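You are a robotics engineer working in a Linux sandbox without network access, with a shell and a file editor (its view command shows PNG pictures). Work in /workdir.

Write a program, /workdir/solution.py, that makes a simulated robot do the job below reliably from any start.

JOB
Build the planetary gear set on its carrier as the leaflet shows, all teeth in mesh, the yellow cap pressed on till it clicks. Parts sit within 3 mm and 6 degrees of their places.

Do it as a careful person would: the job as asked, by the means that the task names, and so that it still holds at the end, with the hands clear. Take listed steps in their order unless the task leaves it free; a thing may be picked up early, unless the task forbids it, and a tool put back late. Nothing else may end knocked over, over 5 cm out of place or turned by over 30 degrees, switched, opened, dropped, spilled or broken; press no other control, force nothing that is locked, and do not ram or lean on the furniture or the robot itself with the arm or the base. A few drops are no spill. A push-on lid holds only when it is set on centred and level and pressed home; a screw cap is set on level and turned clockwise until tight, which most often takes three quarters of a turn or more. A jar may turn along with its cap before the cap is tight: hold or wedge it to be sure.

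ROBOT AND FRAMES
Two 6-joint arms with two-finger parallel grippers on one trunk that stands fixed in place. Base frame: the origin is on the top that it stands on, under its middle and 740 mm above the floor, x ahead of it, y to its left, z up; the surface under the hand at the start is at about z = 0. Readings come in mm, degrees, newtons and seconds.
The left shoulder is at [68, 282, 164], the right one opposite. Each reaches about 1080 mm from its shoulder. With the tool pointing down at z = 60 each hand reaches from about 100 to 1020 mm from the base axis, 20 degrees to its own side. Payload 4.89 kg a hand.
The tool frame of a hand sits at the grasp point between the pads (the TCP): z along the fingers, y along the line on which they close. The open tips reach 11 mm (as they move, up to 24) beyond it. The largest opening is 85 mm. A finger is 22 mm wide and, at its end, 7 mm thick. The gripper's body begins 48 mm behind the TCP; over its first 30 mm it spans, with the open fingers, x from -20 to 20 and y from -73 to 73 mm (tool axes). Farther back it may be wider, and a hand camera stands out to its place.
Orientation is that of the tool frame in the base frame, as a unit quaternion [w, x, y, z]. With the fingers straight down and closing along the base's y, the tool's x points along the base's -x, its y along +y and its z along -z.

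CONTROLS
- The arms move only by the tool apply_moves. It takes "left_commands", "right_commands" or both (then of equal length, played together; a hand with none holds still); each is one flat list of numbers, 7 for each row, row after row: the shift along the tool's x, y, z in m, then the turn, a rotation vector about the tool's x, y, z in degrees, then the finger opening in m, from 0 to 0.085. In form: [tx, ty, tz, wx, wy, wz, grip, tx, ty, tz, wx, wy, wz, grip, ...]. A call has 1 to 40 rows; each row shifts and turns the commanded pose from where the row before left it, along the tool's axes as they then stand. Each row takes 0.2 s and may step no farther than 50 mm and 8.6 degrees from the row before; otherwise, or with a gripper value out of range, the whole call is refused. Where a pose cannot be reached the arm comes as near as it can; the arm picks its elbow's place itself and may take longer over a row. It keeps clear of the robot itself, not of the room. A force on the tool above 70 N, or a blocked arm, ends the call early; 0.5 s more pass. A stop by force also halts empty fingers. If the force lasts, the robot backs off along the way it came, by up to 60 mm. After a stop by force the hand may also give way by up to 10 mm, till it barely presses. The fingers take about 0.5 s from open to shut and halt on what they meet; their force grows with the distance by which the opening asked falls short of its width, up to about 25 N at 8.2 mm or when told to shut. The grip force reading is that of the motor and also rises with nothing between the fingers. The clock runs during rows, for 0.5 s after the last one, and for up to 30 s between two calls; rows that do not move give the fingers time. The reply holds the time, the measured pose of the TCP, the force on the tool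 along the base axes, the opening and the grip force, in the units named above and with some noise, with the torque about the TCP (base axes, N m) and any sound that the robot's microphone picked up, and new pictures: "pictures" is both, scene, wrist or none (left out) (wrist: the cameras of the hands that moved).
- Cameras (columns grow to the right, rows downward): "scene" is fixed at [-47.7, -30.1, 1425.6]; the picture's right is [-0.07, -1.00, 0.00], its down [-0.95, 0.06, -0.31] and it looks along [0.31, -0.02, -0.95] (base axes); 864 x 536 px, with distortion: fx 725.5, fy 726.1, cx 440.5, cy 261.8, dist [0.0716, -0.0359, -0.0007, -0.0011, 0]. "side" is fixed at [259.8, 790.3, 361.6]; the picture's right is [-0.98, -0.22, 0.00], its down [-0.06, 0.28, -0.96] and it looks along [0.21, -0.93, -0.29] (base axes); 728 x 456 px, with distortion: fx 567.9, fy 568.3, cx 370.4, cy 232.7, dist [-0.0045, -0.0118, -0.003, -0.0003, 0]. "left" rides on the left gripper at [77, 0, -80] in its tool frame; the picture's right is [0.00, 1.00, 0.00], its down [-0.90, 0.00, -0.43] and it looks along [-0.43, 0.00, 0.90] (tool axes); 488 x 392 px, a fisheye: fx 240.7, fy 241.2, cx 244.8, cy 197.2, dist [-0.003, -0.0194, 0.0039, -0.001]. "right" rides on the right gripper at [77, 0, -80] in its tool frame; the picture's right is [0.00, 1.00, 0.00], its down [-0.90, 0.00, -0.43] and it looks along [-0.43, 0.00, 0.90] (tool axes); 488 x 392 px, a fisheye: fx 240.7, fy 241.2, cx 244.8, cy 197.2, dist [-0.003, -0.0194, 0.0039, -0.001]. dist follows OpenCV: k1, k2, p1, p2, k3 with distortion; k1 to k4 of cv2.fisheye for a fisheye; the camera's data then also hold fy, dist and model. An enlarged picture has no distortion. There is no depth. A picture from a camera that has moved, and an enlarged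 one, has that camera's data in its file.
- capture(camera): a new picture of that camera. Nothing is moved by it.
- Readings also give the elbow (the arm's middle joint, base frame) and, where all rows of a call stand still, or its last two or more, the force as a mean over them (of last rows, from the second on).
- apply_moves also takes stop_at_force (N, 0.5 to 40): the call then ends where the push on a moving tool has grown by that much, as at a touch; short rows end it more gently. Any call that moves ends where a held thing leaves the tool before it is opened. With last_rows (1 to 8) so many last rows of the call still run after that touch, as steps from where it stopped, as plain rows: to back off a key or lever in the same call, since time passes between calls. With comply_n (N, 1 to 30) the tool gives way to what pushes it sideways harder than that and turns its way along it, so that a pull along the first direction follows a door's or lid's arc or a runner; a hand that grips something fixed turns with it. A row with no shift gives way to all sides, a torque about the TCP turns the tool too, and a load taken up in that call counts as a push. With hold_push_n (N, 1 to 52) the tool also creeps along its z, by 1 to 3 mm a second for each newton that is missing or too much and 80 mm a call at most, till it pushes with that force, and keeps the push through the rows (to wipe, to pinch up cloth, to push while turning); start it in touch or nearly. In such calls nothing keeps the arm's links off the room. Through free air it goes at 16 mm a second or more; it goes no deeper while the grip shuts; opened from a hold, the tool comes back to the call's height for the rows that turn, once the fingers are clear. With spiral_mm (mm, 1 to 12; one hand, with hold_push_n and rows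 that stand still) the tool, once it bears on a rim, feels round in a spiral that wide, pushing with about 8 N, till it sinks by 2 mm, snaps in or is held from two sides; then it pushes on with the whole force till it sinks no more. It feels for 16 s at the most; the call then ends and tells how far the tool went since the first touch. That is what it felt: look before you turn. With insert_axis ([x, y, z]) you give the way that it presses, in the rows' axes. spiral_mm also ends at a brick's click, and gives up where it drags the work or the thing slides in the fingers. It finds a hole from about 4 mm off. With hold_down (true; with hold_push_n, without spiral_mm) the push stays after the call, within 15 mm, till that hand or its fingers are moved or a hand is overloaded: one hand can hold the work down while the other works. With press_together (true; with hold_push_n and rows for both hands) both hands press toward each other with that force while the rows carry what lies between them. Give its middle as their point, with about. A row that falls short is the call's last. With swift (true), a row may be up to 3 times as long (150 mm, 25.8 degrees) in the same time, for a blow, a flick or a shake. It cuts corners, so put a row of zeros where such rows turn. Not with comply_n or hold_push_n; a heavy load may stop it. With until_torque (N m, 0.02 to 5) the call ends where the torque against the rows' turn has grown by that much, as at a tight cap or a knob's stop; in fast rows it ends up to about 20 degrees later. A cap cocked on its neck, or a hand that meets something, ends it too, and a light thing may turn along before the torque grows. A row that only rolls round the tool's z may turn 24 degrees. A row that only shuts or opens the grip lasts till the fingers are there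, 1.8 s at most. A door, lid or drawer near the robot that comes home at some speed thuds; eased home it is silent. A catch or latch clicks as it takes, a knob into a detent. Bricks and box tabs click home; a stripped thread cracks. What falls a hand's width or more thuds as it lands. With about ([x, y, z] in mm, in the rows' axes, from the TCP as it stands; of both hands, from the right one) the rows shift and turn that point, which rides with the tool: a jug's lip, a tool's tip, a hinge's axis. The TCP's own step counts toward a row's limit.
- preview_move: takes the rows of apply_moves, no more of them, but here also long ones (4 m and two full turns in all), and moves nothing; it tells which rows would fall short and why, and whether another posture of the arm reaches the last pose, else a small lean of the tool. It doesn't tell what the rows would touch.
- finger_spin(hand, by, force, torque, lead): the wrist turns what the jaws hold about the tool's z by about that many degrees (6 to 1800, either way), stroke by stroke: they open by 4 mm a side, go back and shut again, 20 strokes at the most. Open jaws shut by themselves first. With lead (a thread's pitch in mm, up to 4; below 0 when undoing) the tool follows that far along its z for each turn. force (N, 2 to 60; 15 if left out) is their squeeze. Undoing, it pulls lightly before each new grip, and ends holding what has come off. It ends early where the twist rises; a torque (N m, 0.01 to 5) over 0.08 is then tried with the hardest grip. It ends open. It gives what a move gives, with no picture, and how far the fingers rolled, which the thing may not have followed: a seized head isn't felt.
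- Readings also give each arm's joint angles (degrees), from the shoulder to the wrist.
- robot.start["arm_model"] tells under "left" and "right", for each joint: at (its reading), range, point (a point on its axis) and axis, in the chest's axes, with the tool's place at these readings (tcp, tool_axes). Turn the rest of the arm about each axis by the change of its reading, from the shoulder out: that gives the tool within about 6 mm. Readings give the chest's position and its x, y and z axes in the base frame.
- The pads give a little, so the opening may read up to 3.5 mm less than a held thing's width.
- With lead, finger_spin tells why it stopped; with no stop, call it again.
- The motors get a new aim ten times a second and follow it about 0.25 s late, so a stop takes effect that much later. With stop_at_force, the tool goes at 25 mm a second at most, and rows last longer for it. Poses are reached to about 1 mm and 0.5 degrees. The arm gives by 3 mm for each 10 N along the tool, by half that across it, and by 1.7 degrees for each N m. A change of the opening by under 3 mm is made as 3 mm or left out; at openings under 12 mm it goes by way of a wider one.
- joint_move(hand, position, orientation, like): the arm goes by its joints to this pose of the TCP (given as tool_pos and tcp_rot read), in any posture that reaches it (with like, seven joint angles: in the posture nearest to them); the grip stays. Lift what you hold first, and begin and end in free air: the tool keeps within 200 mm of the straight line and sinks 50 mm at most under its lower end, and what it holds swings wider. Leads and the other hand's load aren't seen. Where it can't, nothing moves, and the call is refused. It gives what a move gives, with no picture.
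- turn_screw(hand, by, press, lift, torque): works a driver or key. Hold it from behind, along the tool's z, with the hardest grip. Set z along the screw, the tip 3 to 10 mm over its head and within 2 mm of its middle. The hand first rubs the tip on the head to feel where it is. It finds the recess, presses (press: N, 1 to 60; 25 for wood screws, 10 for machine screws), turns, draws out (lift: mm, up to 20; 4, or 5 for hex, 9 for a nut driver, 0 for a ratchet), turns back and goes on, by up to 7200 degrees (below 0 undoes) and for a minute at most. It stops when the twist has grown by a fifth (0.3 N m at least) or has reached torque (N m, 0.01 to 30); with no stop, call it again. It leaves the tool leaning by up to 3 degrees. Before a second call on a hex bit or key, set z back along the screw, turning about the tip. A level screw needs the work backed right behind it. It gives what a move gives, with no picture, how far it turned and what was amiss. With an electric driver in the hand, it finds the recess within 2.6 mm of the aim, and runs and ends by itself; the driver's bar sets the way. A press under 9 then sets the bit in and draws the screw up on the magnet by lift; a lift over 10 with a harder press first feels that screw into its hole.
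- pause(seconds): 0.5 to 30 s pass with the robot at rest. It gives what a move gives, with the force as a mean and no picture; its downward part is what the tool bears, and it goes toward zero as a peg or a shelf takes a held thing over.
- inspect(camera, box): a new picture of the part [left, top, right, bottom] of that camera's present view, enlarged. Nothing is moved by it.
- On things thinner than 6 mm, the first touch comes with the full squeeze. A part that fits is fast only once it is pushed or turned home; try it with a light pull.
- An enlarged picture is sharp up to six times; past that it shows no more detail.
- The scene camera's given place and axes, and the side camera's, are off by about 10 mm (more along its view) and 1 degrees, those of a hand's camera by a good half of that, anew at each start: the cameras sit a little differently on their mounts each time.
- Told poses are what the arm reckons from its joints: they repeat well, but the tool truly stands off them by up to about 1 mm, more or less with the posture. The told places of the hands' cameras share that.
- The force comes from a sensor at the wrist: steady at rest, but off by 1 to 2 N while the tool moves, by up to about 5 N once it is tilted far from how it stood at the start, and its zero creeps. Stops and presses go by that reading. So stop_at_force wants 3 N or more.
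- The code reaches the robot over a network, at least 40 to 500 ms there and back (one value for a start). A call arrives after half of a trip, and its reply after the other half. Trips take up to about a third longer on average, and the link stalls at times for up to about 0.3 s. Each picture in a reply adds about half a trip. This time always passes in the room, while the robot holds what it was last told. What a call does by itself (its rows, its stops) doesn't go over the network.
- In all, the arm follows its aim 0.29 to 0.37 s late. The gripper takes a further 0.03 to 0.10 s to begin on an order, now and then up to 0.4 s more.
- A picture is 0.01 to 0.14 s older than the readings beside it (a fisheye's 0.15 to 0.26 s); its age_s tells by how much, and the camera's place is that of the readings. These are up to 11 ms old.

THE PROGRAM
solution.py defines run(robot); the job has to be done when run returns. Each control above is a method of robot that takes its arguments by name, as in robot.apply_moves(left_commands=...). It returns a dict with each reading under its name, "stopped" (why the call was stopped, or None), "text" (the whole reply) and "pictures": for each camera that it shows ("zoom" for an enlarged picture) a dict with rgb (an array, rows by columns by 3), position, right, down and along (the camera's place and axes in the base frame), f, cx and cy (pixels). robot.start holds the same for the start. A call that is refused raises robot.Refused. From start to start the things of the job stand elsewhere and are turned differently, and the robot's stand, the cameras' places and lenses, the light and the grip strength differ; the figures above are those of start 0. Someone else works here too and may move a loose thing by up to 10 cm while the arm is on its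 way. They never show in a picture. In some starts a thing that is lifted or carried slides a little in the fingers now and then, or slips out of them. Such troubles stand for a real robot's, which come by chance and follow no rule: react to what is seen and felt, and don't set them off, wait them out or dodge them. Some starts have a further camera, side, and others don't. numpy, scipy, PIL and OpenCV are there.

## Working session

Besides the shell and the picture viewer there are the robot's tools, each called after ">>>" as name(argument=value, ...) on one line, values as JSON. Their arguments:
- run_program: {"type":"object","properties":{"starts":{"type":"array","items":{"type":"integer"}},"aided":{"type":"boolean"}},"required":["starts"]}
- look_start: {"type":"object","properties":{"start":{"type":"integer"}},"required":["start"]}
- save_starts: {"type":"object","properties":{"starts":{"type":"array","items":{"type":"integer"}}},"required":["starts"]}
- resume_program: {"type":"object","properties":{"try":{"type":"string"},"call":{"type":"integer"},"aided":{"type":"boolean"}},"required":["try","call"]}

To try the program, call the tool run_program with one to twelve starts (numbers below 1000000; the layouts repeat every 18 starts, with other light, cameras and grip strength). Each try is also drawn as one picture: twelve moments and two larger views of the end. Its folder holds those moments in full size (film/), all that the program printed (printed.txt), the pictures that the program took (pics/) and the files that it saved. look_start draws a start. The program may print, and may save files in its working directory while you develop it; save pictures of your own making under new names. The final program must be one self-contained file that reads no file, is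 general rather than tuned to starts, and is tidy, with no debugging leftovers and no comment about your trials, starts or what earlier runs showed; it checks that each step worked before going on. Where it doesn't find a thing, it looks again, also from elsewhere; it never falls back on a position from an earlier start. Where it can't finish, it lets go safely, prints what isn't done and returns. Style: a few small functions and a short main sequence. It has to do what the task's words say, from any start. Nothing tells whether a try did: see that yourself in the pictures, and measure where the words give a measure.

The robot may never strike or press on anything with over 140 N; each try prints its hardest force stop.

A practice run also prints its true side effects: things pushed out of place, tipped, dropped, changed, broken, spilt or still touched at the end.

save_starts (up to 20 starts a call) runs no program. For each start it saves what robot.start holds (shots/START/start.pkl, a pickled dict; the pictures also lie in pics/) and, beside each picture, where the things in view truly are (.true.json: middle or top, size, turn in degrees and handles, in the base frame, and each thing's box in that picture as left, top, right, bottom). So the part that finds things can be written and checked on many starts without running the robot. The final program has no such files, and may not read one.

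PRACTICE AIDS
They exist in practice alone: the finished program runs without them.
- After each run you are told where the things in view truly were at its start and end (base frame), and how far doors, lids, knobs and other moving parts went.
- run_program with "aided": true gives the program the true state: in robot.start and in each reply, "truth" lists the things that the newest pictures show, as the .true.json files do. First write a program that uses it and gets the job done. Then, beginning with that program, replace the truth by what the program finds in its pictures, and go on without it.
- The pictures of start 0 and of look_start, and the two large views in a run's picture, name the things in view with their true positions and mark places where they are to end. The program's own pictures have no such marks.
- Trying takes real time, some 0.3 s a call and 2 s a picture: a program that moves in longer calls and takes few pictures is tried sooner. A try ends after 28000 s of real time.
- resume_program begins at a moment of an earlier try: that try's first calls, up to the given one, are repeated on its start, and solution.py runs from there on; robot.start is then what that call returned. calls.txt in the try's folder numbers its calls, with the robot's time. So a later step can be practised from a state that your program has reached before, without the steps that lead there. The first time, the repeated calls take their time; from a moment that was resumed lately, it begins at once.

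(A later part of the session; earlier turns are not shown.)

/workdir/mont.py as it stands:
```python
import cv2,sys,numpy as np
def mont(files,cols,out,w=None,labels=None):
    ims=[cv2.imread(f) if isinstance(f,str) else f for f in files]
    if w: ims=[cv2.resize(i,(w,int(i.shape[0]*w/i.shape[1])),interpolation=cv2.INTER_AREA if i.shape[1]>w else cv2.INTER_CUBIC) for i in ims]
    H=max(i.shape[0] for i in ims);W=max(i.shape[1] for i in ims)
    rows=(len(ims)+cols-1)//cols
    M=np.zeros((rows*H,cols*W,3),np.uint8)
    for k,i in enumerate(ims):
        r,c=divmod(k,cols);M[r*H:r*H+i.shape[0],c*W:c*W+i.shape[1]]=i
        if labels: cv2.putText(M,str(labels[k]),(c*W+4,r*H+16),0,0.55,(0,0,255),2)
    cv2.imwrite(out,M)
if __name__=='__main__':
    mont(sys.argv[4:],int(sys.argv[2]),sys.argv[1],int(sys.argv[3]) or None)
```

View /workdir/v/a.png

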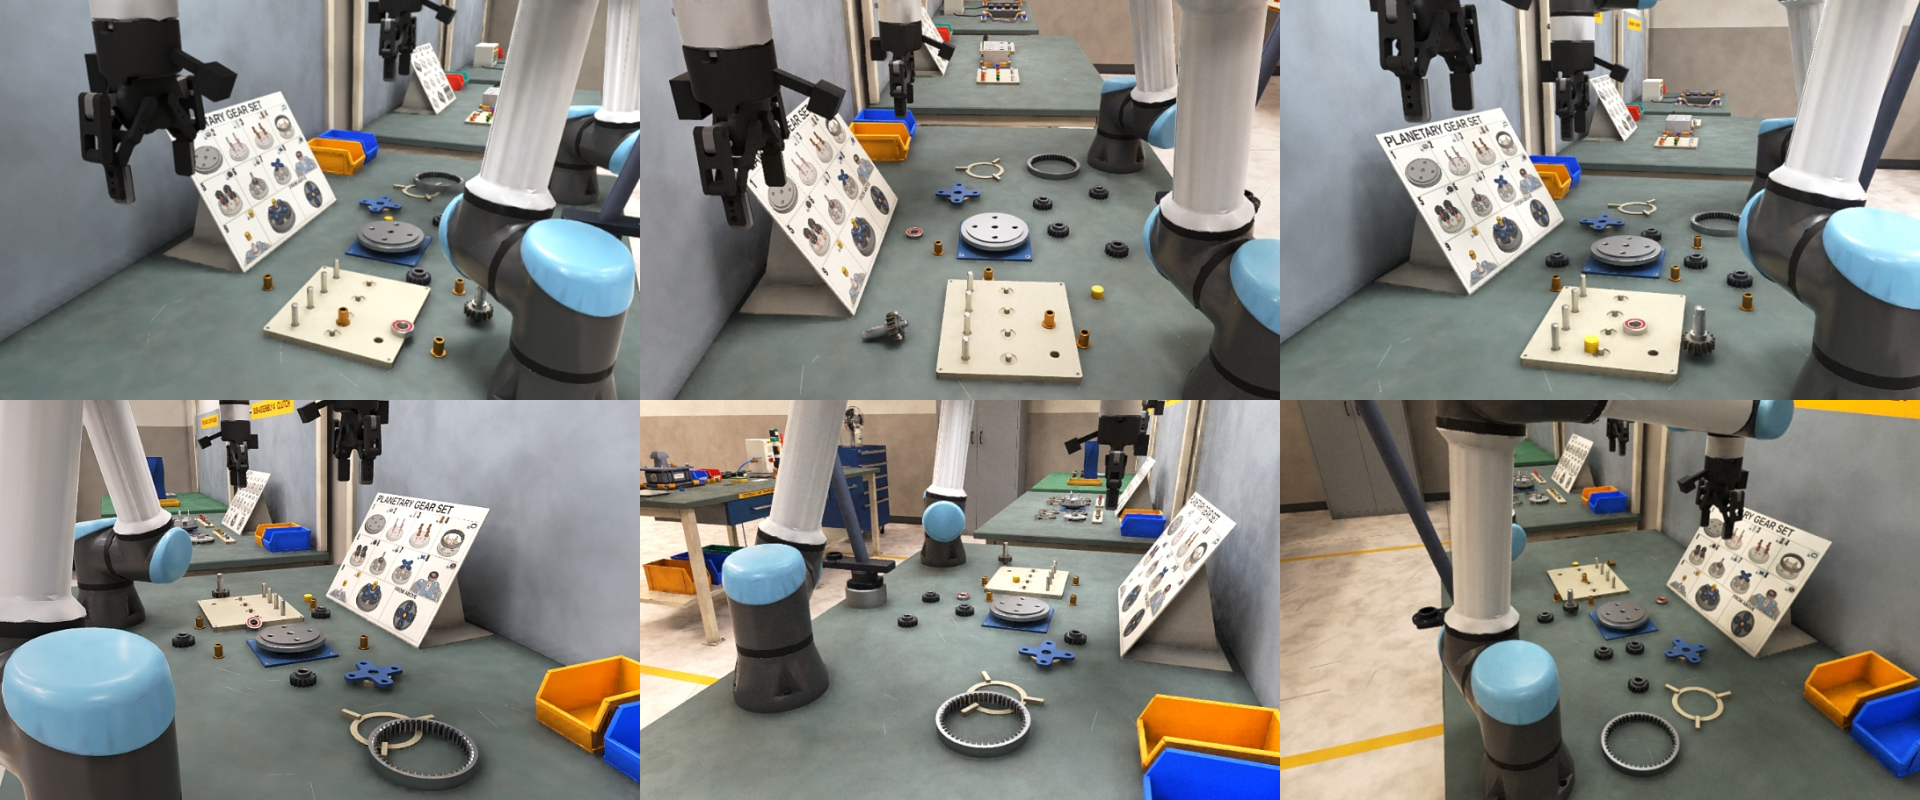

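>>> save_starts(starts=[18,20,22,27,33,1002,1004,500002,500004])

```text
shots/18: start.pkl, pics/000_scene.true.json, pics/000_right.true.json, pics/000_left.true.json, pics/000_side.true.json
shots/20: start.pkl, pics/000_scene.true.json, pics/000_right.true.json, pics/000_left.true.json, pics/000_side.true.json
shots/22: start.pkl, pics/000_scene.true.json, pics/000_right.true.json, pics/000_left.true.json, pics/000_side.true.json
shots/27: start.pkl, pics/000_scene.true.json, pics/000_right.true.json, pics/000_left.true.json, pics/000_side.true.json
shots/33: start.pkl, pics/000_scene.true.json, pics/000_right.true.json, pics/000_left.true.json, pics/000_side.true.json
shots/1002: start.pkl, pics/000_scene.true.json, pics/000_right.true.json, pics/000_left.true.json, pics/000_side.true.json
shots/1004: start.pkl, pics/000_scene.true.json, pics/000_right.true.json, pics/000_left.true.json, pics/000_side.true.json
shots/500002: start.pkl, pics/000_scene.true.json, pics/000_right.true.json, pics/000_left.true.json, pics/000_side.true.json
shots/500004: start.pkl, pics/000_scene.true.json, pics/000_right.true.json, pics/000_left.true.json, pics/000_side.true.json
```

```bash
cd /workdir; cat > tr.py <<'EOF'
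import json,pickle,glob
def truth(s):
    T={}
    for f in glob.glob(f'/workdir/shots/{s}/pics/*.true.json'):
        for t in json.load(open(f))['things']:
            T[(t['name'],tuple(t['centre']))]=t
    return [T[k] for k in sorted(T)]
EOF
python3 - <<'EOF'
from tr import *
for s in [18,20,22,27,33,1002,1004,500002,500004]:
    a=truth(s);b=truth(s%18)
    st=pickle.load(open(f'shots/{s}/start.pkl','rb'))
    print(s,s%18,[ (x['name'],x['centre'],x['tilt'],y['centre']) for x,y in zip(a,b) if x['centre']!=y['centre'] or x['yaw']!=y['yaw']],list(st['pictures']),st['pictures']['scene']['position'],st['pictures']['scene']['f'],st['left_tool_pos'])
for s in (2,4,9,15,16,12):
    print(s,[t for t in truth(s) if t['tilt']])
EOF
```

```text
18 0 [] ['scene', 'right', 'left', 'side'] [ 152.7 -136.5 1099.7] 725.5 [534.5, 169.2, 298.6]
20 2 [('ball bearing', [524.0, 89.0, 5.0], 0, [524.0, 90.0, 5.0]), ('ring gear', [301.0, -434.0, 9.0], 0, [302.0, -434.0, 9.0])] ['scene', 'right', 'left', 'side'] [  41.2  116.7 1067.4] 725.5 [544.3, 329.7, 288.1]
22 4 [('sun gear', [552.0, 297.0, 18.0], 109, [552.0, 296.0, 18.0])] ['scene', 'right', 'left', 'side'] [ 123.7   34.5 1100.1] 725.5 [537.5, 395.7, 256.2]
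27 9 [] ['scene', 'right', 'left', 'side'] [  34.   137.9 1088.7] 725.5 [415.8, 496.2, 305.3]
33 15 [] ['scene', 'right', 'left', 'side'] [ 239.6  144.6 1166.4] 667.1 [609.7, 429.3, 271.0]
1002 12 [] ['scene', 'right', 'left', 'side'] [ 389.3   92.8 1170.1] 605.6 [623.0, 458.0, 256.1]
1004 14 [] ['scene', 'right', 'left', 'side'] [  45.8   70.8 1121. ] 718.7 [432.9, 481.2, 298.7]
500002 16 [] ['scene', 'right', 'left', 'side'] [  17.9   -7.  1146. ] 630.4 [509.1, 608.2, 318.0]
500004 0 [('ball bearing', [503.0, -39.0, 5.0], 0, [503.0, -40.0, 5.0])] ['scene', 'right', 'left', 'side'] [  86.4  -12.3 1052.7] 519.4 [520.0, 210.8, 334.2]
2 [{'name': 'flanged bush', 'centre': [333.0, 408.0, 9.0], 'size': [22.0, 22.0, 24.0], 'yaw': 4.0, 'tilt': 99, 'foot_top_z': [-7.0, 25.0], 'box': [228, -60, 247, -48]}]
4 [{'name': 'sun gear', 'centre': [552.0, 296.0, 18.0], 'size': [44.0, 44.0, 72.0], 'yaw': 108.0, 'tilt': 109, 'foot_top_z': [-23.0, 59.0], 'box': [128, 66, 162, 112]}]
9 [{'name': 'ball bearing', 'centre': [348.0, 245.0, 13.0], 'size': [35.0, 35.0, 10.0], 'yaw': -179.0, 'tilt': 31, 'foot_top_z': [-1.0, 26.0], 'box': [45, 107, 59, 130]}, {'name': 'ring gear', 'centre': [420.0, -327.0, 11.0], 'size': [136.0, 136.0, 17.0], 'yaw': 179.0, 'tilt': 2, 'foot_top_z': [0.0, 22.0]}]
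15 [{'name': 'flanged bush', 'centre': [489.0, 371.0, 9.0], 'size': [22.0, 22.0, 24.0], 'yaw': -87.0, 'tilt': 99, 'foot_top_z': [-7.0, 25.0], 'box': [173, 102, 186, 118]}]
16 [{'name': 'ball bearing', 'centre': [250.0, 264.0, 12.0], 'size': [35.0, 35.0, 10.0], 'yaw': 20.0, 'tilt': 25, 'foot_top_z': [-2.0, 25.0], 'box': [88, 31, 111, 53]}]
12 [{'name': 'ring gear', 'centre': [293.0, -370.0, 15.0], 'size': [136.0, 136.0, 17.0], 'yaw': -51.0, 'tilt': 5, 'foot_top_z': [-2.0, 31.0]}]
```

```bash
cd /workdir; cat > dev/lib1.py <<'EOF'
import numpy as np, cv2, pickle, time
from scipy.spatial.transform import Rotation as Rot
np.set_printoptions(precision=2,suppress=True,linewidth=200)
DOWN=np.diag([-1.,1,-1])
def Rz(a): return Rot.from_euler('z',a,degrees=True).as_matrix()
def Ry(a): return Rot.from_euler('y',a,degrees=True).as_matrix()
def Rx(a): return Rot.from_euler('x',a,degrees=True).as_matrix()
def tip(w): return np.interp(w,[0,10,25,35,45,55,70,85],[23.8,24,23.6,22.7,21.4,19.8,15.9,10.7])
class Hand:
    def __init__(s,robot,side):
        s.robot=robot;s.side=side;s.grip=85.;s.read(robot.start);s.cp,s.cR=s.p,s.R
    def read(s,r):
        s.r=r
        s.p=np.array(r[s.side+'_tool_pos'],float);q=r[s.side+'_tcp_rot']
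        s.R=Rot.from_quat([*q[1:],q[0]]).as_matrix()
        s.F=np.array(r[s.side+'_wrist_force']);s.M=np.array(r[s.side+'_moment']);s.open=r[s.side+'_opening']
        return r
    def rows(s,p,R,grip,step=45,turn=8):
        n=max(1,int(np.ceil(max(np.linalg.norm(p-s.cp)/step,np.degrees(Rot.from_matrix(s.cR.T@R).magnitude())/turn))))
        w=Rot.from_matrix(s.cR.T@R).as_rotvec()/n;Rk=s.cR;out=[]
        for k in range(n):
            out+=[*(Rk.T@(p-s.cp)/n/1000),*np.degrees(w),grip/1000];Rk=Rk@Rot.from_rotvec(w).as_matrix()
        return out
    def go(s,p=None,R=None,grip=None,step=45,still=0,**kw):
        p=s.cp if p is None else np.array(p,float);R=s.cR if R is None else R
        if grip is not None:s.grip=grip
        rows=s.rows(p,R,s.grip,step)+[0,0,0,0,0,0,s.grip/1000]*still
        r=s.read(s.robot.apply_moves(**{s.side+'_commands':[float(v) for v in rows]},**kw))
        print(s.side,'t',r['time_s'],'p',s.p,'err',s.p-p,'rerr %.2f'%np.degrees(Rot.from_matrix(s.R.T@R).magnitude()),'F',s.F,'M',s.M,'open',s.open,r[s.side+'_gripper_force'],r['stopped'] or '',
              [l for l in r['text'].split('\n') if not l.startswith(('left_','right_','time','chest','stopped')) and 'allow' not in l] or '')
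        if r['stopped'] or kw.get('hold_push_n') or np.linalg.norm(s.p-p)>4: s.cp,s.cR=s.p,s.R
        else: s.cp,s.cR=p,R
        return r
    def px(s,X):
        c=s.robot.start['pictures'][s.side]
        q=np.array([[0,1,0],[-.9033,0,-.429],[-.429,0,.9033]])@(s.R.T@(X-s.p)-[77,0,-80])
        th=np.arctan2(np.hypot(q[0],q[1]),q[2]);k=c['dist'];d=th*(1+k[0]*th**2+k[1]*th**4+k[2]*th**6+k[3]*th**8)
        return np.array([c['cx'],c['cy']])+c['f']*d*q[:2]/np.hypot(q[0],q[1]),np.linalg.norm(q),c['f']
    def zoom(s,X,rad,name):
        u,d,f=s.px(np.array(X,float));h=f*rad/d
        box=[int(max(0,u[0]-h)),int(max(0,u[1]-h)),int(min(487,u[0]+h)),int(min(391,u[1]+h))]
        r=s.robot.inspect(camera=s.side,box=box);z=r['pictures']['zoom']
        print(name,box,r['text'][:12],z['f'],z['cx'],z['cy'],z['rgb'].shape,list(r))
        pickle.dump(dict(pic=z,p=s.p,R=s.R,side=s.side,X=np.array(X,float),truth=s.r.get('truth')),open(name+'.pkl','wb'))
        cv2.imwrite(name+'.jpg',z['rgb'][:,:,::-1])
        return z
    def cap(s,name,cam=None):
        r=s.robot.capture(camera=cam or s.side);z=r['pictures'][cam or s.side]
        cv2.imwrite(name+'.jpg',z['rgb'][:,:,::-1]);pickle.dump(dict(pic=z,p=s.p,R=s.R,side=s.side),open(name+'.pkl','wb'))
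def campose(X,d,R,ang):
    "tool position that sees X at distance d, ang degrees from the tool's z toward the fingers"
    a=np.radians(ang)
    return np.array(X)-R@([77,0,-80]+d*np.array([-np.sin(a),0,np.cos(a)]))
def zoomfix(robot,cam,X,rad,name):
    c=robot.start['pictures'][cam];q=np.array([c['right'],c['down'],c['along']])@(np.array(X)-c['position'])
    u=np.array([c['cx'],c['cy']])+c['f']*q[:2]/q[2];h=c['f']*rad/q[2];H,W=c['rgb'].shape[:2]
    z=robot.inspect(camera=cam,box=[int(max(0,u[0]-1.6*h)),int(max(0,u[1]-h)),int(min(W-1,u[0]+1.6*h)),int(min(H-1,u[1]+h))])['pictures']['zoom']
    pickle.dump(dict(pic=z,X=np.array(X,float)),open(name+'.pkl','wb'));cv2.imwrite(name+'.jpg',z['rgb'][:,:,::-1])
EOF
cat > dev/e3.py <<'EOF'
def run(robot):
    L=Hand(robot,'left');Rr=Hand(robot,'right')
    Rr.go([300,-600,330],DOWN);L.go([300,600,330],DOWN)
    L.cap('scene_parked','scene')
    L.go([300,400,200],Rz(90)@DOWN)
    for g in (85,40,15):
        L.go(grip=g,still=3);zoomfix(robot,'side',[300,400,250],85,'grip%d'%g)
        pickle.dump((L.p,L.R),open('grip%d_pose.pkl'%g,'wb'))
    L.go(R=DOWN,grip=85);zoomfix(robot,'side',[300,400,250],85,'gripx')
    pickle.dump((L.p,L.R),open('gripx_pose.pkl','wb'))
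    C=np.array([389,-100,32.])
    for H,sg in ((L,1),(Rr,-1)):
        for k,(yaw,tx,ty,d,ang) in enumerate([(0,0,0,190,20),(0,0,0,250,5),(0,0,0,190,35),(-60,0,0,190,20),(-110,0,0,190,20),(0,20,0,190,20),(0,-20,0,190,20),(0,0,-22,190,25),(0,0,20,190,20),(60,0,0,190,20),(110,0,0,190,20)]):
            R=Rz(yaw*sg)@DOWN@Rx(tx)@Ry(ty)
            H.go(campose(C,d,R,ang),R,still=1);H.zoom(C,75,'cal_%s%d'%(H.side,k))
        H.go(H.cp+[0,0,80],DOWN);H.go([350,sg*400,250],DOWN)
    things={'pin':([427,138,30],27),'bush':([403,299,12],20),'sun':([193,148,36],42),'planet':([258,-1,11],28),'bearing':([503,-40,5],23),'cap':([175,-128,8],20),'plate':([468,-284,13],60),'ring':([366,-514,11],78)}
    for n,(X,rad) in things.items():
        X=np.array(X,float);H=L if n not in('plate','ring') else Rr
        if n=='plate':L.go([350,400,250],DOWN)
        for k,(yaw,ty,d,ang) in enumerate([(0,0,170,10),(-60,15,165,40),(50,0,165,40)]):
            R=Rz(yaw)@DOWN@Ry(ty)
            if n in('plate','ring','sun'):d+=25
            p=campose(X,d,R,ang)
            p[2]=max(p[2],X[2]*2+40)
            if k==0:H.go(p+[0,0,50],R)
            H.go(p,R,still=1);H.zoom(X,rad,'%s%d'%(n,k))
        H.go(H.cp+[0,0,70])
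    for n,(X,rad) in things.items(): zoomfix(robot,'side',X,rad*1.1,'side_'+n)
    zoomfix(robot,'side',C,60,'side_carrier')
EOF
cat dev/lib1.py dev/e3.py > solution.py
```

```text
(no output)
```

>>> run_program(starts=[0], aided=true)

```text
start 0: the program ran to its end; ended at 196 s after 134 calls; force stops 0; side effects: none; picture: runs/006_start0/film.png
truly, at the start (base frame, mm): planet pin middle [427.0, 246.0, 26.0], turned -90.0 degrees; flanged bush middle [403.0, 299.0, 12.0], turned 151.0 degrees; planet gear middle [501.0, -105.0, 11.0], turned 164.0 degrees; planet pin middle [427.0, 192.0, 26.0], turned -90.0 degrees; flanged bush middle [514.0, 27.0, 12.0], turned -74.0 degrees; planet gear middle [228.0, -132.0, 11.0], turned -2.0 degrees; planet pin middle [427.0, 138.0, 26.0], turned -90.0 degrees; flanged bush middle [181.0, 25.0, 12.0], turned 95.0 degrees; planet gear middle [313.0, -348.0, 11.0], turned -140.0 degrees; planet pin middle [427.0, 84.0, 26.0], turned -90.0 degrees; flanged bush middle [248.0, 62.0, 12.0], turned -112.0 degrees; planet gear middle [258.0, -1.0, 11.0], turned -165.0 degrees; ring gear middle [366.0, -514.0, 11.0], turned -146.0 degrees; sun gear middle [193.0, 148.0, 36.0], turned 118.0 degrees; carrier plate middle [468.0, -284.0, 13.0], turned -100.0 degrees; ball bearing middle [503.0, -40.0, 5.0], turned 11.0 degrees
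truly, at the end (base frame, mm): planet pin middle [427.0, 246.0, 26.0], turned -90.0 degrees; flanged bush middle [403.0, 299.0, 12.0], turned 151.0 degrees; planet gear middle [501.0, -105.0, 11.0], turned 164.0 degrees; planet pin middle [427.0, 192.0, 26.0], turned -90.0 degrees; flanged bush middle [514.0, 27.0, 12.0], turned -74.0 degrees; planet gear middle [228.0, -132.0, 11.0], turned -2.0 degrees; planet pin middle [427.0, 138.0, 26.0], turned -90.0 degrees; flanged bush middle [181.0, 25.0, 12.0], turned 95.0 degrees; planet gear middle [313.0, -348.0, 11.0], turned -140.0 degrees; planet pin middle [427.0, 84.0, 26.0], turned -90.0 degrees; flanged bush middle [248.0, 62.0, 12.0], turned -112.0 degrees; planet gear middle [258.0, -1.0, 11.0], turned -165.0 degrees; ring gear middle [366.0, -514.0, 11.0], turned -146.0 degrees; sun gear middle [193.0, 148.0, 36.0], turned 118.0 degrees; carrier plate middle [468.0, -284.0, 13.0], turned -100.0 degrees; ball bearing middle [503.0, -40.0, 5.0], turned 11.0 degrees
open 85.2 0.0  ['left hand out of reach, approached as far as the arm can: row 1 (row 1: the arm would meet the other arm; short by 35.0 mm and 0.0 degrees)']
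left t 169.4 p [348.6 400.1 249. ] err [-1.4  0.1 -1. ] rerr 0.54 F [-0.5 -0.2  0.3] M [ 0.05 -0.08  0.02] open 85.2 0.0  
right t 171.2 p [ 511.3 -282.4  175.4] err [0.16 1.6  0.36] rerr 0.26 F [ 0.5  0.3 -0.3] M [-0.03  0.03  0.01] open 85.2 0.0  
right t 172.7 p [ 511.4 -282.8  125.1] err [0.26 1.2  0.06] rerr 0.11 F [0.3 0.2 0.1] M [-0.02  0.02  0.01] open 85.2 0.1  
plate0 [169, 58, 317, 206] 2.80 times;  672.9 250.2 460.6 (488, 488, 3) ['stopped', 'text', '2.80 times; it has an f, cx and cy of its own', 'truth', 'pictures']
right t 175.6 p [ 455.4 -259.8   88.7] err [0.71 1.14 0.7 ] rerr 0.21 F [0.9 0.7 0. ] M [-0.08  0.1   0.04] open 85.2 0.0  
plate1 [167, 182, 318, 334] 2.75 times;  661.9 251.9 44.3 (488, 488, 3) ['stopped', 'text', '2.75 times; it has an f, cx and cy of its own', 'truth', 'pictures']
right t 179.7 p [ 439.2 -317.7   79. ] err [0.21 0.87 0.45] rerr 0.27 F [ 0.4  0.3 -0.3] M [-0.03  0.06 -0.01] open 85.2 0.0  
plate2 [168, 180, 320, 332] 2.74 times;  659.9 246.7 52.1 (488, 488, 3) ['stopped', 'text', '2.74 times; it has an f, cx and cy of its own', 'truth', 'pictures']
right t 181.3 p [ 439.1 -317.5  148.7] err [0.11 1.07 0.15] rerr 0.40 F [ 0.3  0.1 -0.6] M [-0.02  0.03 -0.03] open 85.2 0.1  
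right t 183.5 p [ 409.5 -513.3  173.7] err [0.36 0.7  0.66] rerr 0.20 F [0.4 0.3 0.1] M [-0.04  0.04  0.  ] open 85.2 0.1  
right t 185.0 p [ 410.  -513.5  123.8] err [0.86 0.5  0.76] rerr 0.34 F [0.4 0.1 0.1] M [0.   0.06 0.01] open 85.2 0.0  
ring0 [148, 35, 340, 227] 1.97 times;  475.2 246.2 418.5 (488, 488, 3) ['stopped', 'text', '1.97 times; it has an f, cx and cy of its own', 'truth', 'pictures']
right t 187.9 p [ 353.2 -490.    86.7] err [0.51 0.94 0.7 ] rerr 0.13 F [0.4 0.7 0.2] M [-0.09  0.05  0.03] open 85.2 0.0  
ring1 [145, 160, 341, 357] 1.94 times;  467.2 249.0 83.3 (488, 488, 3) ['stopped', 'text', '1.94 times; it has an f, cx and cy of its own', 'truth', 'pictures']
right t 192.1 p [ 337.9 -548.3   77.5] err [0.91 0.27 0.95] rerr 0.30 F [0.5 0.3 0.1] M [-0.05  0.05 -0.01] open 85.2 0.0  
ring2 [146, 158, 344, 355] 1.93 times;  464.2 243.3 90.1 (488, 488, 3) ['stopped', 'text', '1.93 times; it has an f, cx and cy of its own', 'truth', 'pictures']
right t 193.6 p [ 337.3 -547.1  147.5] err [0.31 1.47 0.95] rerr 0.26 F [ 0.2  0.2 -0.3] M [-0.03  0.01  0.  ] open 85.2 0.0
```

```bash
cd /workdir; R=$(ls -d runs/* | tail -1); grep -v times $R/printed.txt | awk '{print}' | cut -c1-170 | head -32; python3 mont.py v/a.png 3 640 $R/grip*.jpg $R/scene_parked.jpg $R/side_carrier.jpg
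```

```text
right t 2.8 p [ 300.1 -599.7  329.7] err [ 0.1  0.3 -0.3] rerr 0.28 F [0.4 0.  0. ] M [-0.01  0.06 -0.01] open 85.2 0.1  
left t 5.5 p [299.5 599.4 330.6] err [-0.5 -0.6  0.6] rerr 0.34 F [-0.3 -0.4  0.3] M [ 0.07 -0.03  0.01] open 85.2 0.1  
left t 9.0 p [299.5 400.1 200.9] err [-0.5  0.1  0.9] rerr 0.40 F [-0.2  0.5  0.2] M [-0.08  0.    0.  ] open 85.2 0.1  
left t 10.7 p [299.5 400.  201.1] err [-0.5  0.   1.1] rerr 0.26 F [-0.1  0.5  0.3] M [-0.06  0.01  0.  ] open 85.2 0.1  
left t 13.0 p [299.5 400.  201.1] err [-0.5  0.   1.1] rerr 0.26 F [-0.2  0.7  0.2] M [-0.11  0.01  0.  ] open 40.0 0.0  
left t 15.2 p [299.5 400.  201. ] err [-0.5  0.   1. ] rerr 0.26 F [-0.4  0.7  0.2] M [-0.09 -0.04  0.  ] open 14.8 0.0  
left t 18.7 p [299.6 399.9 200.8] err [-0.4 -0.1  0.8] rerr 0.38 F [-0.5  0.3  0.7] M [-0.04 -0.06  0.  ] open 85.2 0.1  
left t 22.4 p [ 400.  -100.8  131.7] err [-1.02 -0.8   1.16] rerr 0.26 F [-0.4  0.7  0.5] M [-0.1  -0.04 -0.01] open 85.2 0.1  
left t 24.2 p [ 443.9 -100.3  202.1] err [-0.31 -0.3   1.05] rerr 0.26 F [-0.5  0.2 -0.4] M [-0.04 -0.07 -0.02] open 85.2 0.0  
left t 26.1 p [ 355.9 -100.6  108.7] err [-1.12 -0.6   1.06] rerr 0.23 F [0.3 0.5 0.6] M [-0.06  0.06  0.01] open 85.2 0.1  
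left t 29.1 p [ 394.3 -110.6  132.3] err [-0.71 -0.19  1.76] rerr 0.19 F [-0.5  0.6 -0.2] M [-0.07 -0.08 -0.02] open 85.2 0.2  
left t 31.8 p [ 384.1 -111.7  132. ] err [-0.79 -0.41  1.46] rerr 0.26 F [-0.2 -0.2  0.4] M [ 0.04 -0.03  0.  ] open 85.2 0.1  
left t 35.9 p [400.2 -66.8 126. ] err [-0.82 -0.5   1.4 ] rerr 0.36 F [-1.1 -0.8  0.7] M [ 0.14 -0.16  0.04] open 85.2 0.0  
left t 38.3 p [ 399.9 -133.9  126. ] err [-1.12 -0.2   1.4 ] rerr 0.26 F [0.2 1.7 0. ] M [-0.2   0.04  0.01] open 85.2 0.0  
left t 40.4 p [ 351.1 -101.   118. ] err [-0.3  -1.    1.75] rerr 0.19 F [ 0.5 -0.3  0.5] M [0.07 0.08 0.01] open 85.2 0.1  
left t 43.1 p [ 433.1 -100.3  122.1] err [-0.89 -0.3   1.61] rerr 0.19 F [-1.4  1.4 -0.1] M [-0.18 -0.18  0.06] open 85.2 0.1  
left t 46.1 p [394.5 -89.8 131.6] err [-0.51 -0.21  1.06] rerr 0.30 F [0.1 0.3 0.4] M [-0.03  0.    0.01] open 85.2 0.0  
left t 48.8 p [384.6 -88.9 131.8] err [-0.29 -0.19  1.26] rerr 0.26 F [ 0.2 -0.1  0.4] M [0.01 0.04 0.01] open 85.2 0.0  
left t 52.8 p [384.5 -88.6 211.9] err [-0.39  0.11  1.36] rerr 0.20 F [-0.3  0.1 -0.3] M [ 0.   -0.03  0.  ] open 85.2 0.0  
left t 56.0 p [349.2 398.7 250.9] err [-0.8 -1.3  0.9] rerr 0.34 F [-0.2  0.   0.6] M [ 0.02 -0.03 -0.01] open 85.2 0.1  
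right t 59.6 p [401.  -99.  130.5] err [-0.02  1.   -0.04] rerr 0.16 F [0.4 0.  0.1] M [0.   0.03 0.  ] open 85.2 0.0  
right t 61.4 p [444.5 -99.4 201.5] err [0.29 0.6  0.45] rerr 0.11 F [ 0.5  0.1 -0.3] M [-0.02  0.07 -0.01] open 85.2 0.0  
right t 63.3 p [ 356.9 -100.1  107.8] err [-0.12 -0.1   0.16] rerr 0.16 F [0.4 0.4 0. ] M [-0.04  0.06 -0.01] open 85.2 0.1  
right t 66.3 p [395.8 -89.1 131. ] err [0.79 0.49 0.46] rerr 0.15 F [0.4 0.  0.1] M [ 0.02  0.04 -0.01] open 85.2 0.2  
right t 69.0 p [385.2 -88.1 131.3] err [0.31 0.61 0.76] rerr 0.20 F [ 0.4  0.  -0.3] M [ 0.    0.06 -0.01] open 85.2 0.1  
right t 73.2 p [401.2 -65.7 125.5] err [0.18 0.6  0.9 ] rerr 0.38 F [ 0.1 -0.4  0.2] M [ 0.06 -0.01 -0.01] open 85.2 0.0  
right t 75.5 p [ 401.5 -133.4  125.9] err [0.48 0.3  1.3 ] rerr 0.14 F [ 0.4  1.1 -0.1] M [-0.14  0.06  0.01] open 85.2 0.1  
right t 77.6 p [351.9 -99.5 117. ] err [0.5  0.5  0.75] rerr 0.27 F [ 0.3 -0.6 -0.1] M [0.1  0.03 0.03] open 85.2 0.1  
right t 80.2 p [434.4 -99.2 121.1] err [0.41 0.8  0.61] rerr 0.23 F [0.1 1.2 0.3] M [-0.16 -0.01  0.05] open 85.2 0.0  
right t 83.1 p [ 395.5 -110.1  132. ] err [0.49 0.31 1.46] rerr 0.30 F [0.5 0.6 0. ] M [-0.09  0.06  0.  ] open 85.2 0.2  
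right t 85.9 p [ 385.1 -110.5  131.8] err [0.21 0.79 1.26] rerr 0.17 F [ 0.5  0.5 -0.2] M [-0.06  0.07  0.  ] open 85.2 0.0  
right t 89.8 p [ 385.4 -110.6  211.5] err [0.51 0.69 0.96] rerr 0.16 F [ 0.5  0.  -0.5] M [ 0.    0.06 -0.01] open 85.2 0.1  
```

View /workdir/v/a.png

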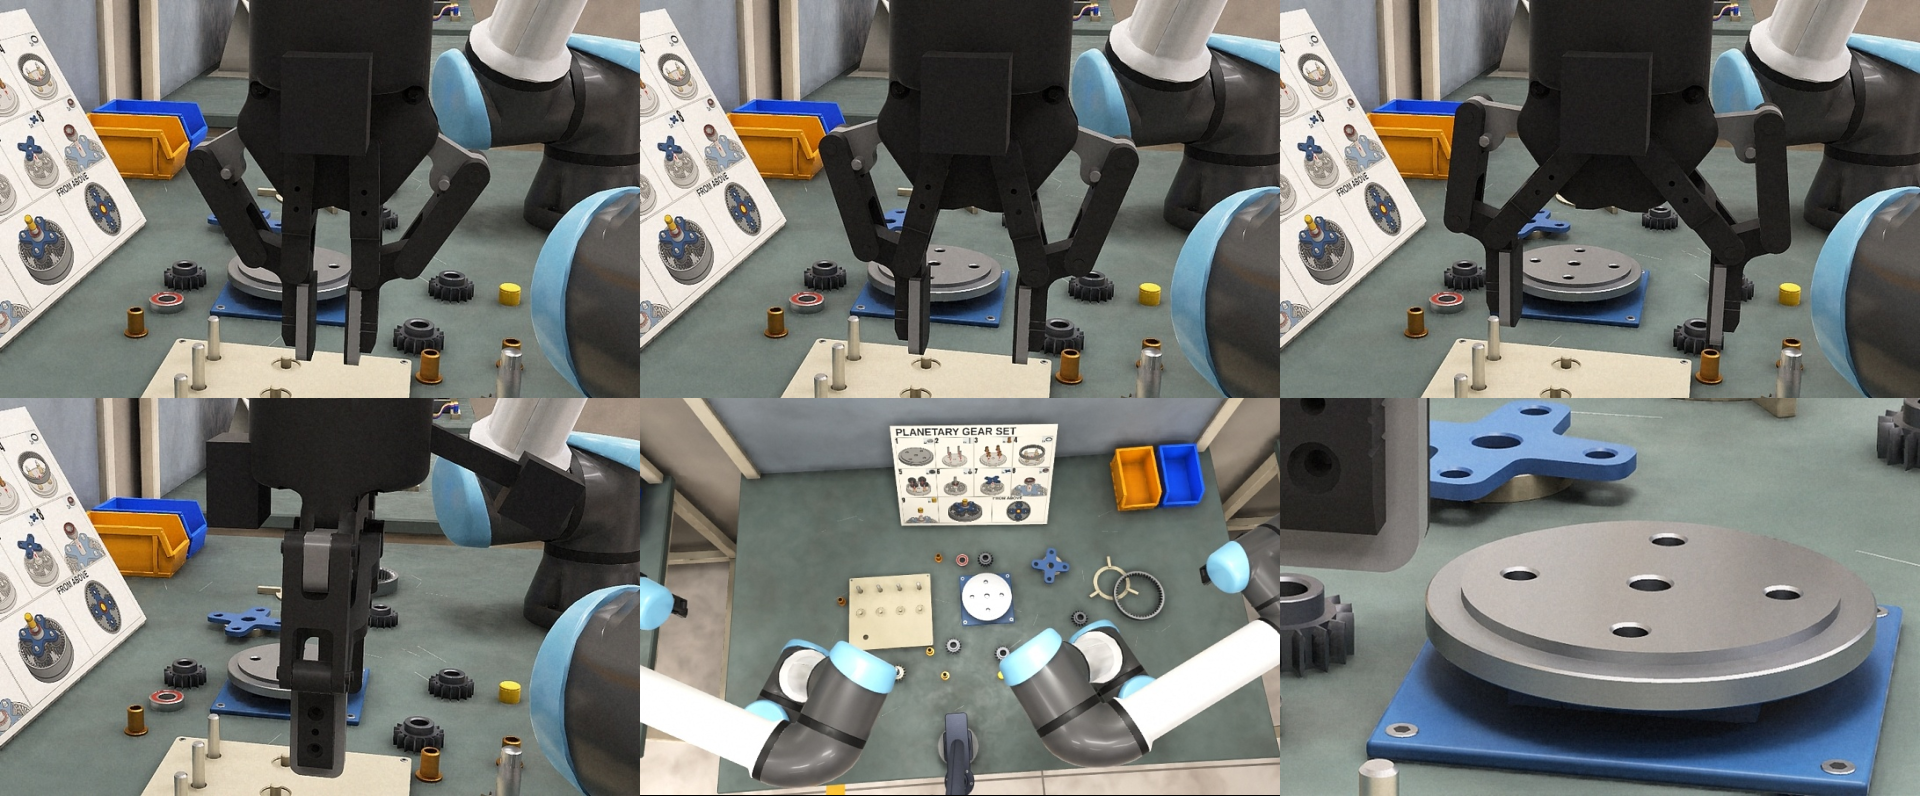

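```bash
cd /workdir; cat > dev/vis0.py <<'EOF'
import numpy as np, cv2, pickle
from scipy.spatial.transform import Rotation as Rot
from scipy.optimize import least_squares
np.set_printoptions(precision=2,suppress=True,linewidth=200)
class View:
    def __init__(s,pic,delta=np.zeros(6)):
        s.rgb=pic['rgb'];s.f=pic['f'];s.c=np.array([pic['cx'],pic['cy']])
        s.A0=Rot.from_matrix(np.array([pic['right'],pic['down'],pic['along']]).T).as_matrix();s.p0=np.array(pic['position'],float)
        s.set(delta)
        s.img=cv2.GaussianBlur(np.sqrt(s.rgb.astype(np.float32)+4)*16,(0,0),0.9)
    def set(s,d):
        s.A=s.A0@Rot.from_rotvec(d[3:]).as_matrix();s.p=s.p0+s.A0@d[:3];return s
    def px(s,X):
        q=(X-s.p)@s.A;return s.c+s.f*q[...,:2]/q[...,2:]
    def ground(s,u,z):
        u=np.asarray(u,float);d=np.concatenate([(u-s.c)/s.f,np.ones(u.shape[:-1]+(1,))],-1)@s.A.T
        return s.p+d*(z-s.p[2])/d[...,2:]
    def edges(s,X,T,w):
        u=s.px(X);t=s.px(X+.1*T)-u;n=np.c_[-t[:,1],t[:,0]];n/=np.linalg.norm(n,axis=1)[:,None]+1e-9
        k=np.arange(-w-1,w+1.01,.5);m=(u[:,None]+k[None,:,None]*n[:,None]).astype(np.float32)
        v=cv2.remap(s.img,m[...,0],m[...,1],cv2.INTER_CUBIC,borderMode=cv2.BORDER_REPLICATE)
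        g=np.linalg.norm(v[:,2:]-v[:,:-2],axis=2);k=k[1:-1]
        pk=(g[:,1:-1]>=g[:,2:])&(g[:,1:-1]>g[:,:-2])
        sc=pk*np.minimum(g[:,1:-1],25)*np.exp(-.5*(k[1:-1]/(.6*w))**2);j=sc.argmax(1)+1;i=np.arange(len(j))
        a,b,c=g[i,j-1],g[i,j],g[i,j+1];off=k[j]+.25*(a-c)/np.minimum(a-2*b+c,-1e-6)
        ok=(sc.max(1)>0)&(b>4)&(u>3).all(1)&(u<np.array(s.rgb.shape[1::-1])-3).all(1)
        return u+off[:,None]*n,n,ok,b
def circ(r,z,c=(0,0),n=48):
    a=np.arange(n)*2*np.pi/n
    return np.c_[c[0]+r*np.cos(a),c[1]+r*np.sin(a),np.full(n,z)],np.c_[-np.sin(a),np.cos(a),0*a]
def load(f): return pickle.load(open(f,'rb'))
def draw(v,Xs,scale=2,col=(255,0,255)):
    im=cv2.resize(v.rgb[:,:,::-1],None,fx=scale,fy=scale,interpolation=cv2.INTER_CUBIC).copy()
    for u in v.px(Xs): 
        if np.abs(u).max()<5000: cv2.circle(im,tuple(np.round(((u+.5)*scale-.5)*16).astype(int)),12,col,-1,cv2.LINE_AA,4)
    return im
EOF
cat > dev/m1.py <<'EOF'
import sys;sys.path[:0]=['/workdir/dev','/workdir']
from vis0 import *
from mont import mont
R='/workdir/runs/006_start0/'
def model(P):
    x,y,z,yaw,rb,ro,st,pc,rh,rc=P
    L=[circ(rb,z,(x,y),96),circ(ro,z-st,(x,y),96),circ(rc,z,(x,y),32)]+[circ(rh,z,(x+pc*np.cos(yaw+k*np.pi/2),y+pc*np.sin(yaw+k*np.pi/2)),32) for k in range(4)]
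    return np.concatenate([l[0] for l in L]),np.concatenate([l[1] for l in L])
if __name__=='__main__':
  for side in('left','right'):
    V=[View(load(R+f'cal_{side}{k}.pkl')['pic']) for k in range(11)]
    P=np.array([389,-100,32,0,57,68,5,40,6.2,7.2]);d=np.zeros(6)
    # per-view shift for the first association
    sh=[]
    for v in V:
        X,T=model(P);X=X[192:];T=T[192:];best=None
        gx=cv2.Sobel(v.img.mean(2),cv2.CV_32F,1,0);gy=cv2.Sobel(v.img.mean(2),cv2.CV_32F,0,1);g=cv2.GaussianBlur(np.minimum(np.hypot(gx,gy),60),(0,0),1.5)
        u=np.round(v.px(X)).astype(int)
        S=np.array([[g[np.clip(u[:,1]+b,0,487),np.clip(u[:,0]+a,0,487)].sum() for a in range(-40,41)] for b in range(-40,41)])
        b,a=np.unravel_index(S.argmax(),S.shape);sh.append(np.array([a-40,b-40]))
    print(np.array(sh).T)
    U=[v.px(model(P)[0][192:])+s for v,s in zip(V,sh)]
    def f0(q):
        PP=P.copy();PP[:3]=q[6:];return np.concatenate([(v.set(q[:6]).px(model(PP)[0][192:])-u).ravel() for v,u in zip(V,U)])
    q=least_squares(f0,np.r_[d,P[:3]],loss='soft_l1',x_scale=[1,1,1,.01,.01,.01,1,1,1]).x;d=q[:6];P[:3]=q[6:]
    for w in(8,5,4,3,2,2):
        X,T=model(P);E=[v.set(d).edges(X,T,w) for v in V]
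        def f(q):
            X,_=model(q[6:]);return np.concatenate([((v.set(q[:6]).px(X)-e)*n).sum(1)[ok] for v,(e,n,ok,b) in zip(V,E)])
        r=least_squares(f,np.r_[d,P],loss='cauchy',f_scale=w/5,x_scale='jac');d=r.x[:6];P=r.x[6:]
    print(side,d[:3],np.degrees(d[3:]),P,np.median(abs(r.fun)))
    pickle.dump(d,open(f'/workdir/dev/d0_{side}.pkl','wb'))
    for v,(e,n,ok,b) in zip(V,E):
        X,_=model(P);g=lambda t:((v.set(d).px(X+t)-e)*n).sum(1)[ok]
        r=least_squares(g,np.zeros(3),loss='cauchy',f_scale=.4);print('  ',r.x,'%.2f'%np.median(abs(r.fun)))
    if side=='left': mont([draw(V[k],model(P)[0]) for k in(0,8)],2,'/workdir/v/a.png')
EOF
python3 dev/m1.py
```

```text
[[ -2  -2  -2 -15 -18  -3   0  -2  -1  10   9]
 [-17 -23 -12 -13  -1 -19 -19 -11 -21  -9   2]]
left [-2.42  1.83  3.72] [ 0.05  1.15 -0.32] [383.93 -99.52  33.87   0.    57.12  67.2    3.75  39.36   5.58   7.24] 0.31244745272219115
   [0.03 0.02 0.04] 0.16
   [-0.03 -0.   -0.11] 0.19
   [ 0.01 -0.03 -0.04] 0.23
   [-0.11 -0.05  0.15] 0.20
   [ 0.12 -0.05  0.1 ] 0.20
   [-0.02 -0.1  -0.06] 0.21
   [ 0.06  0.3  -0.37] 0.24
   [ 0.11  0.08 -0.31] 0.27
   [0.07 0.03 0.1 ] 0.14
   [-0.01  0.01  0.03] 0.19
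   [0.07 0.03 0.2 ] 0.24
[[  6   6   8  19  18   3   9   7   5  -7  -5]
 [-12 -26  -4  -8   3 -15 -16  -6 -16  -7   2]]
right [-0.88  0.24  7.76] [-0.11 -0.45  0.73] [384.36 -99.81  34.13  -0.01  57.08  67.21   3.77  39.3    5.53   7.22] 0.43004722917542515
   [ 0.36  0.03 -0.17] 0.19
   [-0.01  0.04 -0.08] 0.19
   [ 0.07  0.06 -0.16] 0.23
   [-0.13  0.22  0.21] 0.22
   [ 0.09 -0.07 -0.02] 0.18
   [ 0.1  -0.04  0.07] 0.27
   [-0.07 -0.02 -0.37] 0.24
   [ 0.01  0.13 -0.06] 0.34
   [-0.36 -0.24 -0.05] 0.21
   [ 0.01 -0.23 -0.09] 0.20
   [0.06 0.06 0.33] 0.18
```

View /workdir/v/a.png

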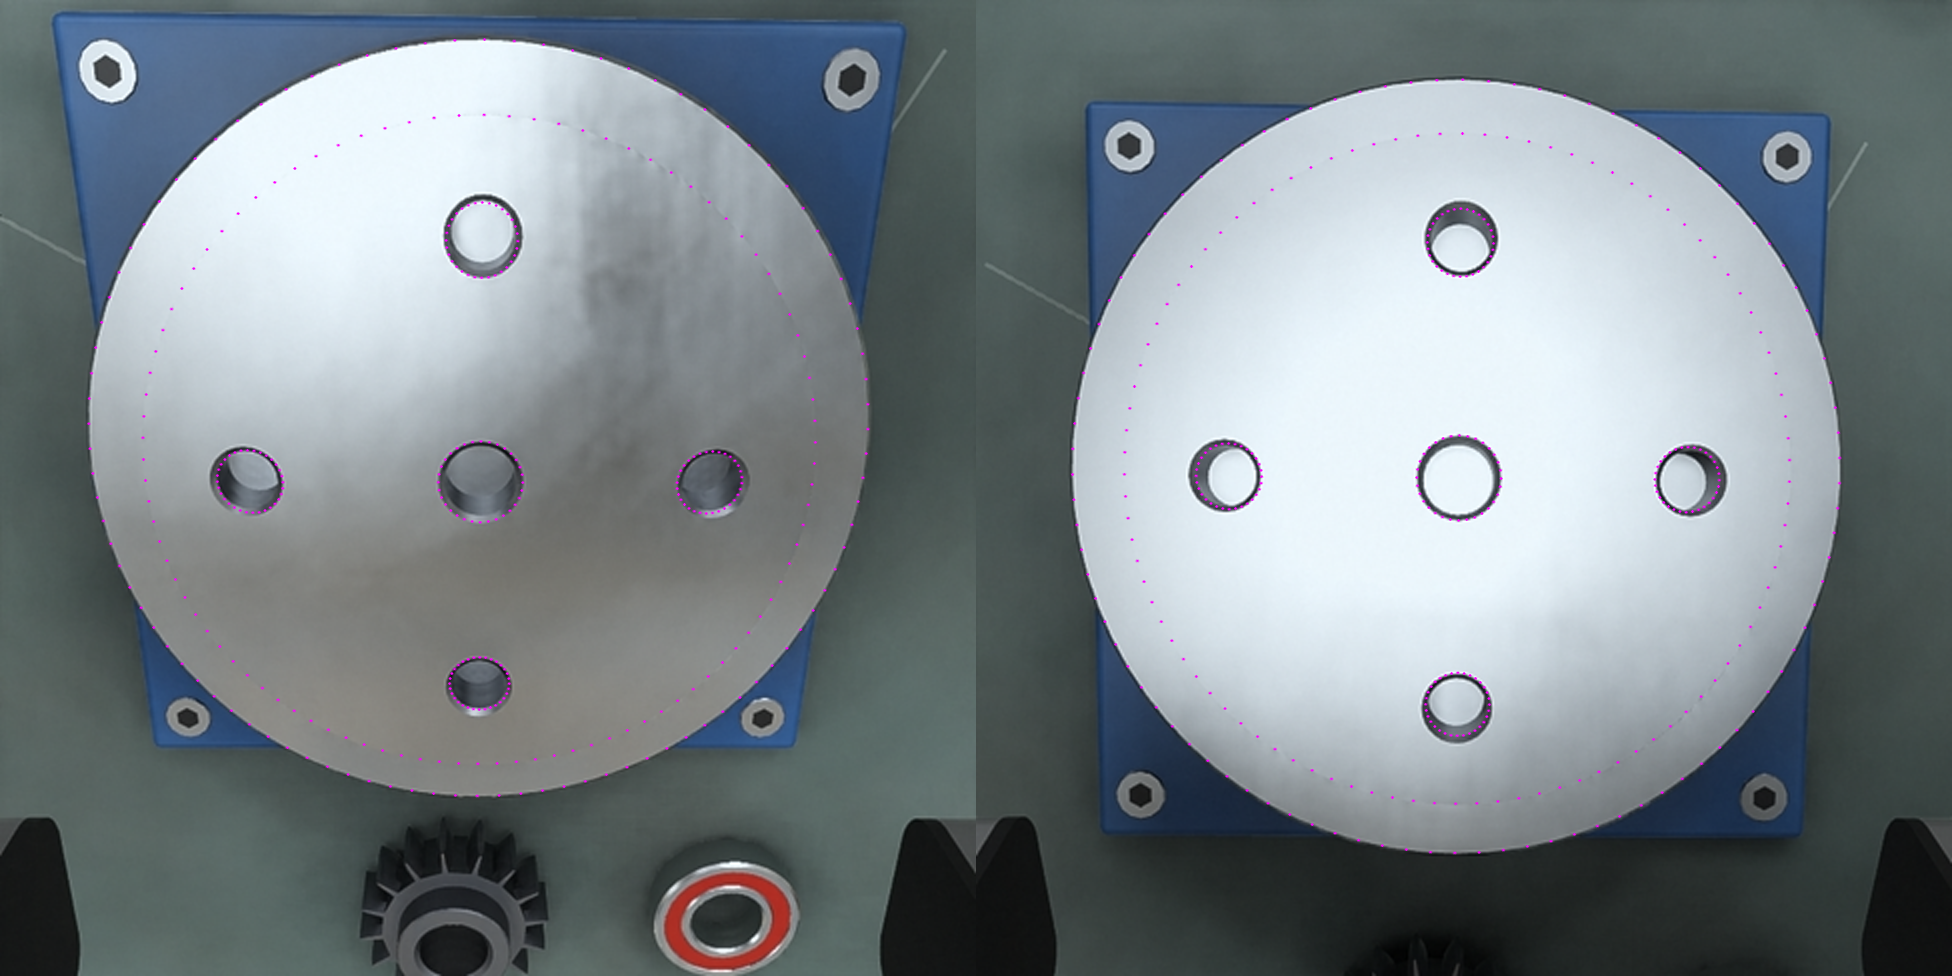

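```bash
cd /workdir; cat > dev/m2.py <<'EOF'
import sys;sys.path[:0]=['/workdir/dev','/workdir']
from vis0 import *
from mont import mont
R='/workdir/runs/006_start0/'
def model(P):
    x,y,z,yaw,rb,ro,st,pc,rh,rc,sd,sz,sr,syaw=P
    L=[circ(rb,z,(x,y),96),circ(ro,z-st,(x,y),96),circ(rc,z,(x,y),32)]+[circ(rh,z,(x+pc*np.cos(yaw+k*np.pi/2),y+pc*np.sin(yaw+k*np.pi/2)),32) for k in range(4)]
    L+=[circ(sr,z-sz,(x+sd*np.cos(syaw+(k+.5)*np.pi/2),y+sd*np.sin(syaw+(k+.5)*np.pi/2)),32) for k in range(4)]
    return np.concatenate([l[0] for l in L]),np.concatenate([l[1] for l in L])
for side in('left','right'):
    V=[View(load(R+f'cal_{side}{k}.pkl')['pic']) for k in range(11)]
    d=load(f'/workdir/dev/d0_{side}.pkl')
    if side=='left':
        v=V[0].set(d);v2=V[8].set(d)
        for a,b in(((107,70),(1129-976,146)),((852,79),(1787-976,156)),((188,718),(1140-976,794))):
            r=least_squares(lambda X:np.r_[v.px(X)-(np.array(a)/2-.25),v2.px(X)-(np.array(b)/2-.25)],[380,-100,5]);print(r.x)
    P=np.array([384,-99.6,33.9,0,57.1,67.2,3.8,40,6.3,7.24,63*1.414+1,27,4.8,0])
    for w in(4,3,2,2,1.5,1.5):
        X,T=model(P);E=[v.set(d).edges(X,T,w) for v in V]
        def f(q):
            X,_=model(q[6:]);return np.concatenate([((v.set(q[:6]).px(X)-e)*n).sum(1)[ok] for v,(e,n,ok,b) in zip(V,E)])
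        r=least_squares(f,np.r_[d,P],loss='cauchy',f_scale=w/5,x_scale='jac');d=r.x[:6];P=r.x[6:]
    print(side,d[:3],np.degrees(d[3:]),P,np.degrees(P[[3,13]]),np.median(abs(r.fun)))
    pickle.dump(d,open(f'/workdir/dev/d_{side}.pkl','wb'))
    for v,(e,n,ok,b) in zip(V,E):
        X,_=model(P);g=lambda t:((v.set(d).px(X+t)-e)*n).sum(1)[ok]
        r=least_squares(g,np.zeros(3),loss='cauchy',f_scale=.4);print('  ',r.x,'%.2f'%np.median(abs(r.fun)),end='')
    print()
    if side=='left': mont([draw(V[k],model(P)[0]) for k in(2,7)],2,'/workdir/v/a.png')
EOF
python3 dev/m2.py;  R=runs/006_start0; python3 mont.py v/b.png 6 325 $R/{pin,bush,sun,planet,bearing,cap,plate,ring}{0,1,2}.jpg
```

```text
[ 320.86 -162.72    6.06]
[320.83 -36.49   6.77]
[ 446.66 -162.18    7.6 ]
left [-2.28  1.92  3.79] [ 0.08  1.11 -0.3 ] [383.92 -99.51  34.04   0.    57.1   67.17   3.91  39.98   6.14   7.24  89.05  27.31   4.67   0.  ] [0.02 0.02] 0.19487297347246138
   [0.04 0.02 0.04] 0.10   [-0.05 -0.01 -0.13] 0.11   [-0.02 -0.03 -0.05] 0.14   [-0.1  -0.04  0.17] 0.13   [ 0.14 -0.05  0.11] 0.13   [-0.02 -0.08 -0.  ] 0.13   [ 0.06  0.31 -0.37] 0.13   [ 0.08  0.1  -0.28] 0.15   [0.07 0.03 0.1 ] 0.10   [0.   0.01 0.  ] 0.13   [0.07 0.02 0.18] 0.15
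right [-0.77  0.34  7.9 ] [-0.07 -0.49  0.74] [384.35 -99.82  34.26  -0.01  57.05  67.17   3.92  39.97   6.12   7.21  89.06  27.44   4.68  -0.01] [-0.42 -0.43] 0.33815773304446467
   [ 0.38  0.04 -0.18] 0.12   [-0.03  0.04 -0.13] 0.10   [ 0.06  0.06 -0.18] 0.15   [-0.13  0.26  0.22] 0.11   [ 0.09 -0.05 -0.01] 0.12   [ 0.12 -0.05  0.12] 0.16   [-0.07 -0.02 -0.3 ] 0.16   [ 0.01  0.16 -0.09] 0.18   [-0.4  -0.26 -0.12] 0.15   [ 0.02 -0.24 -0.08] 0.12   [0.06 0.06 0.35] 0.11
```

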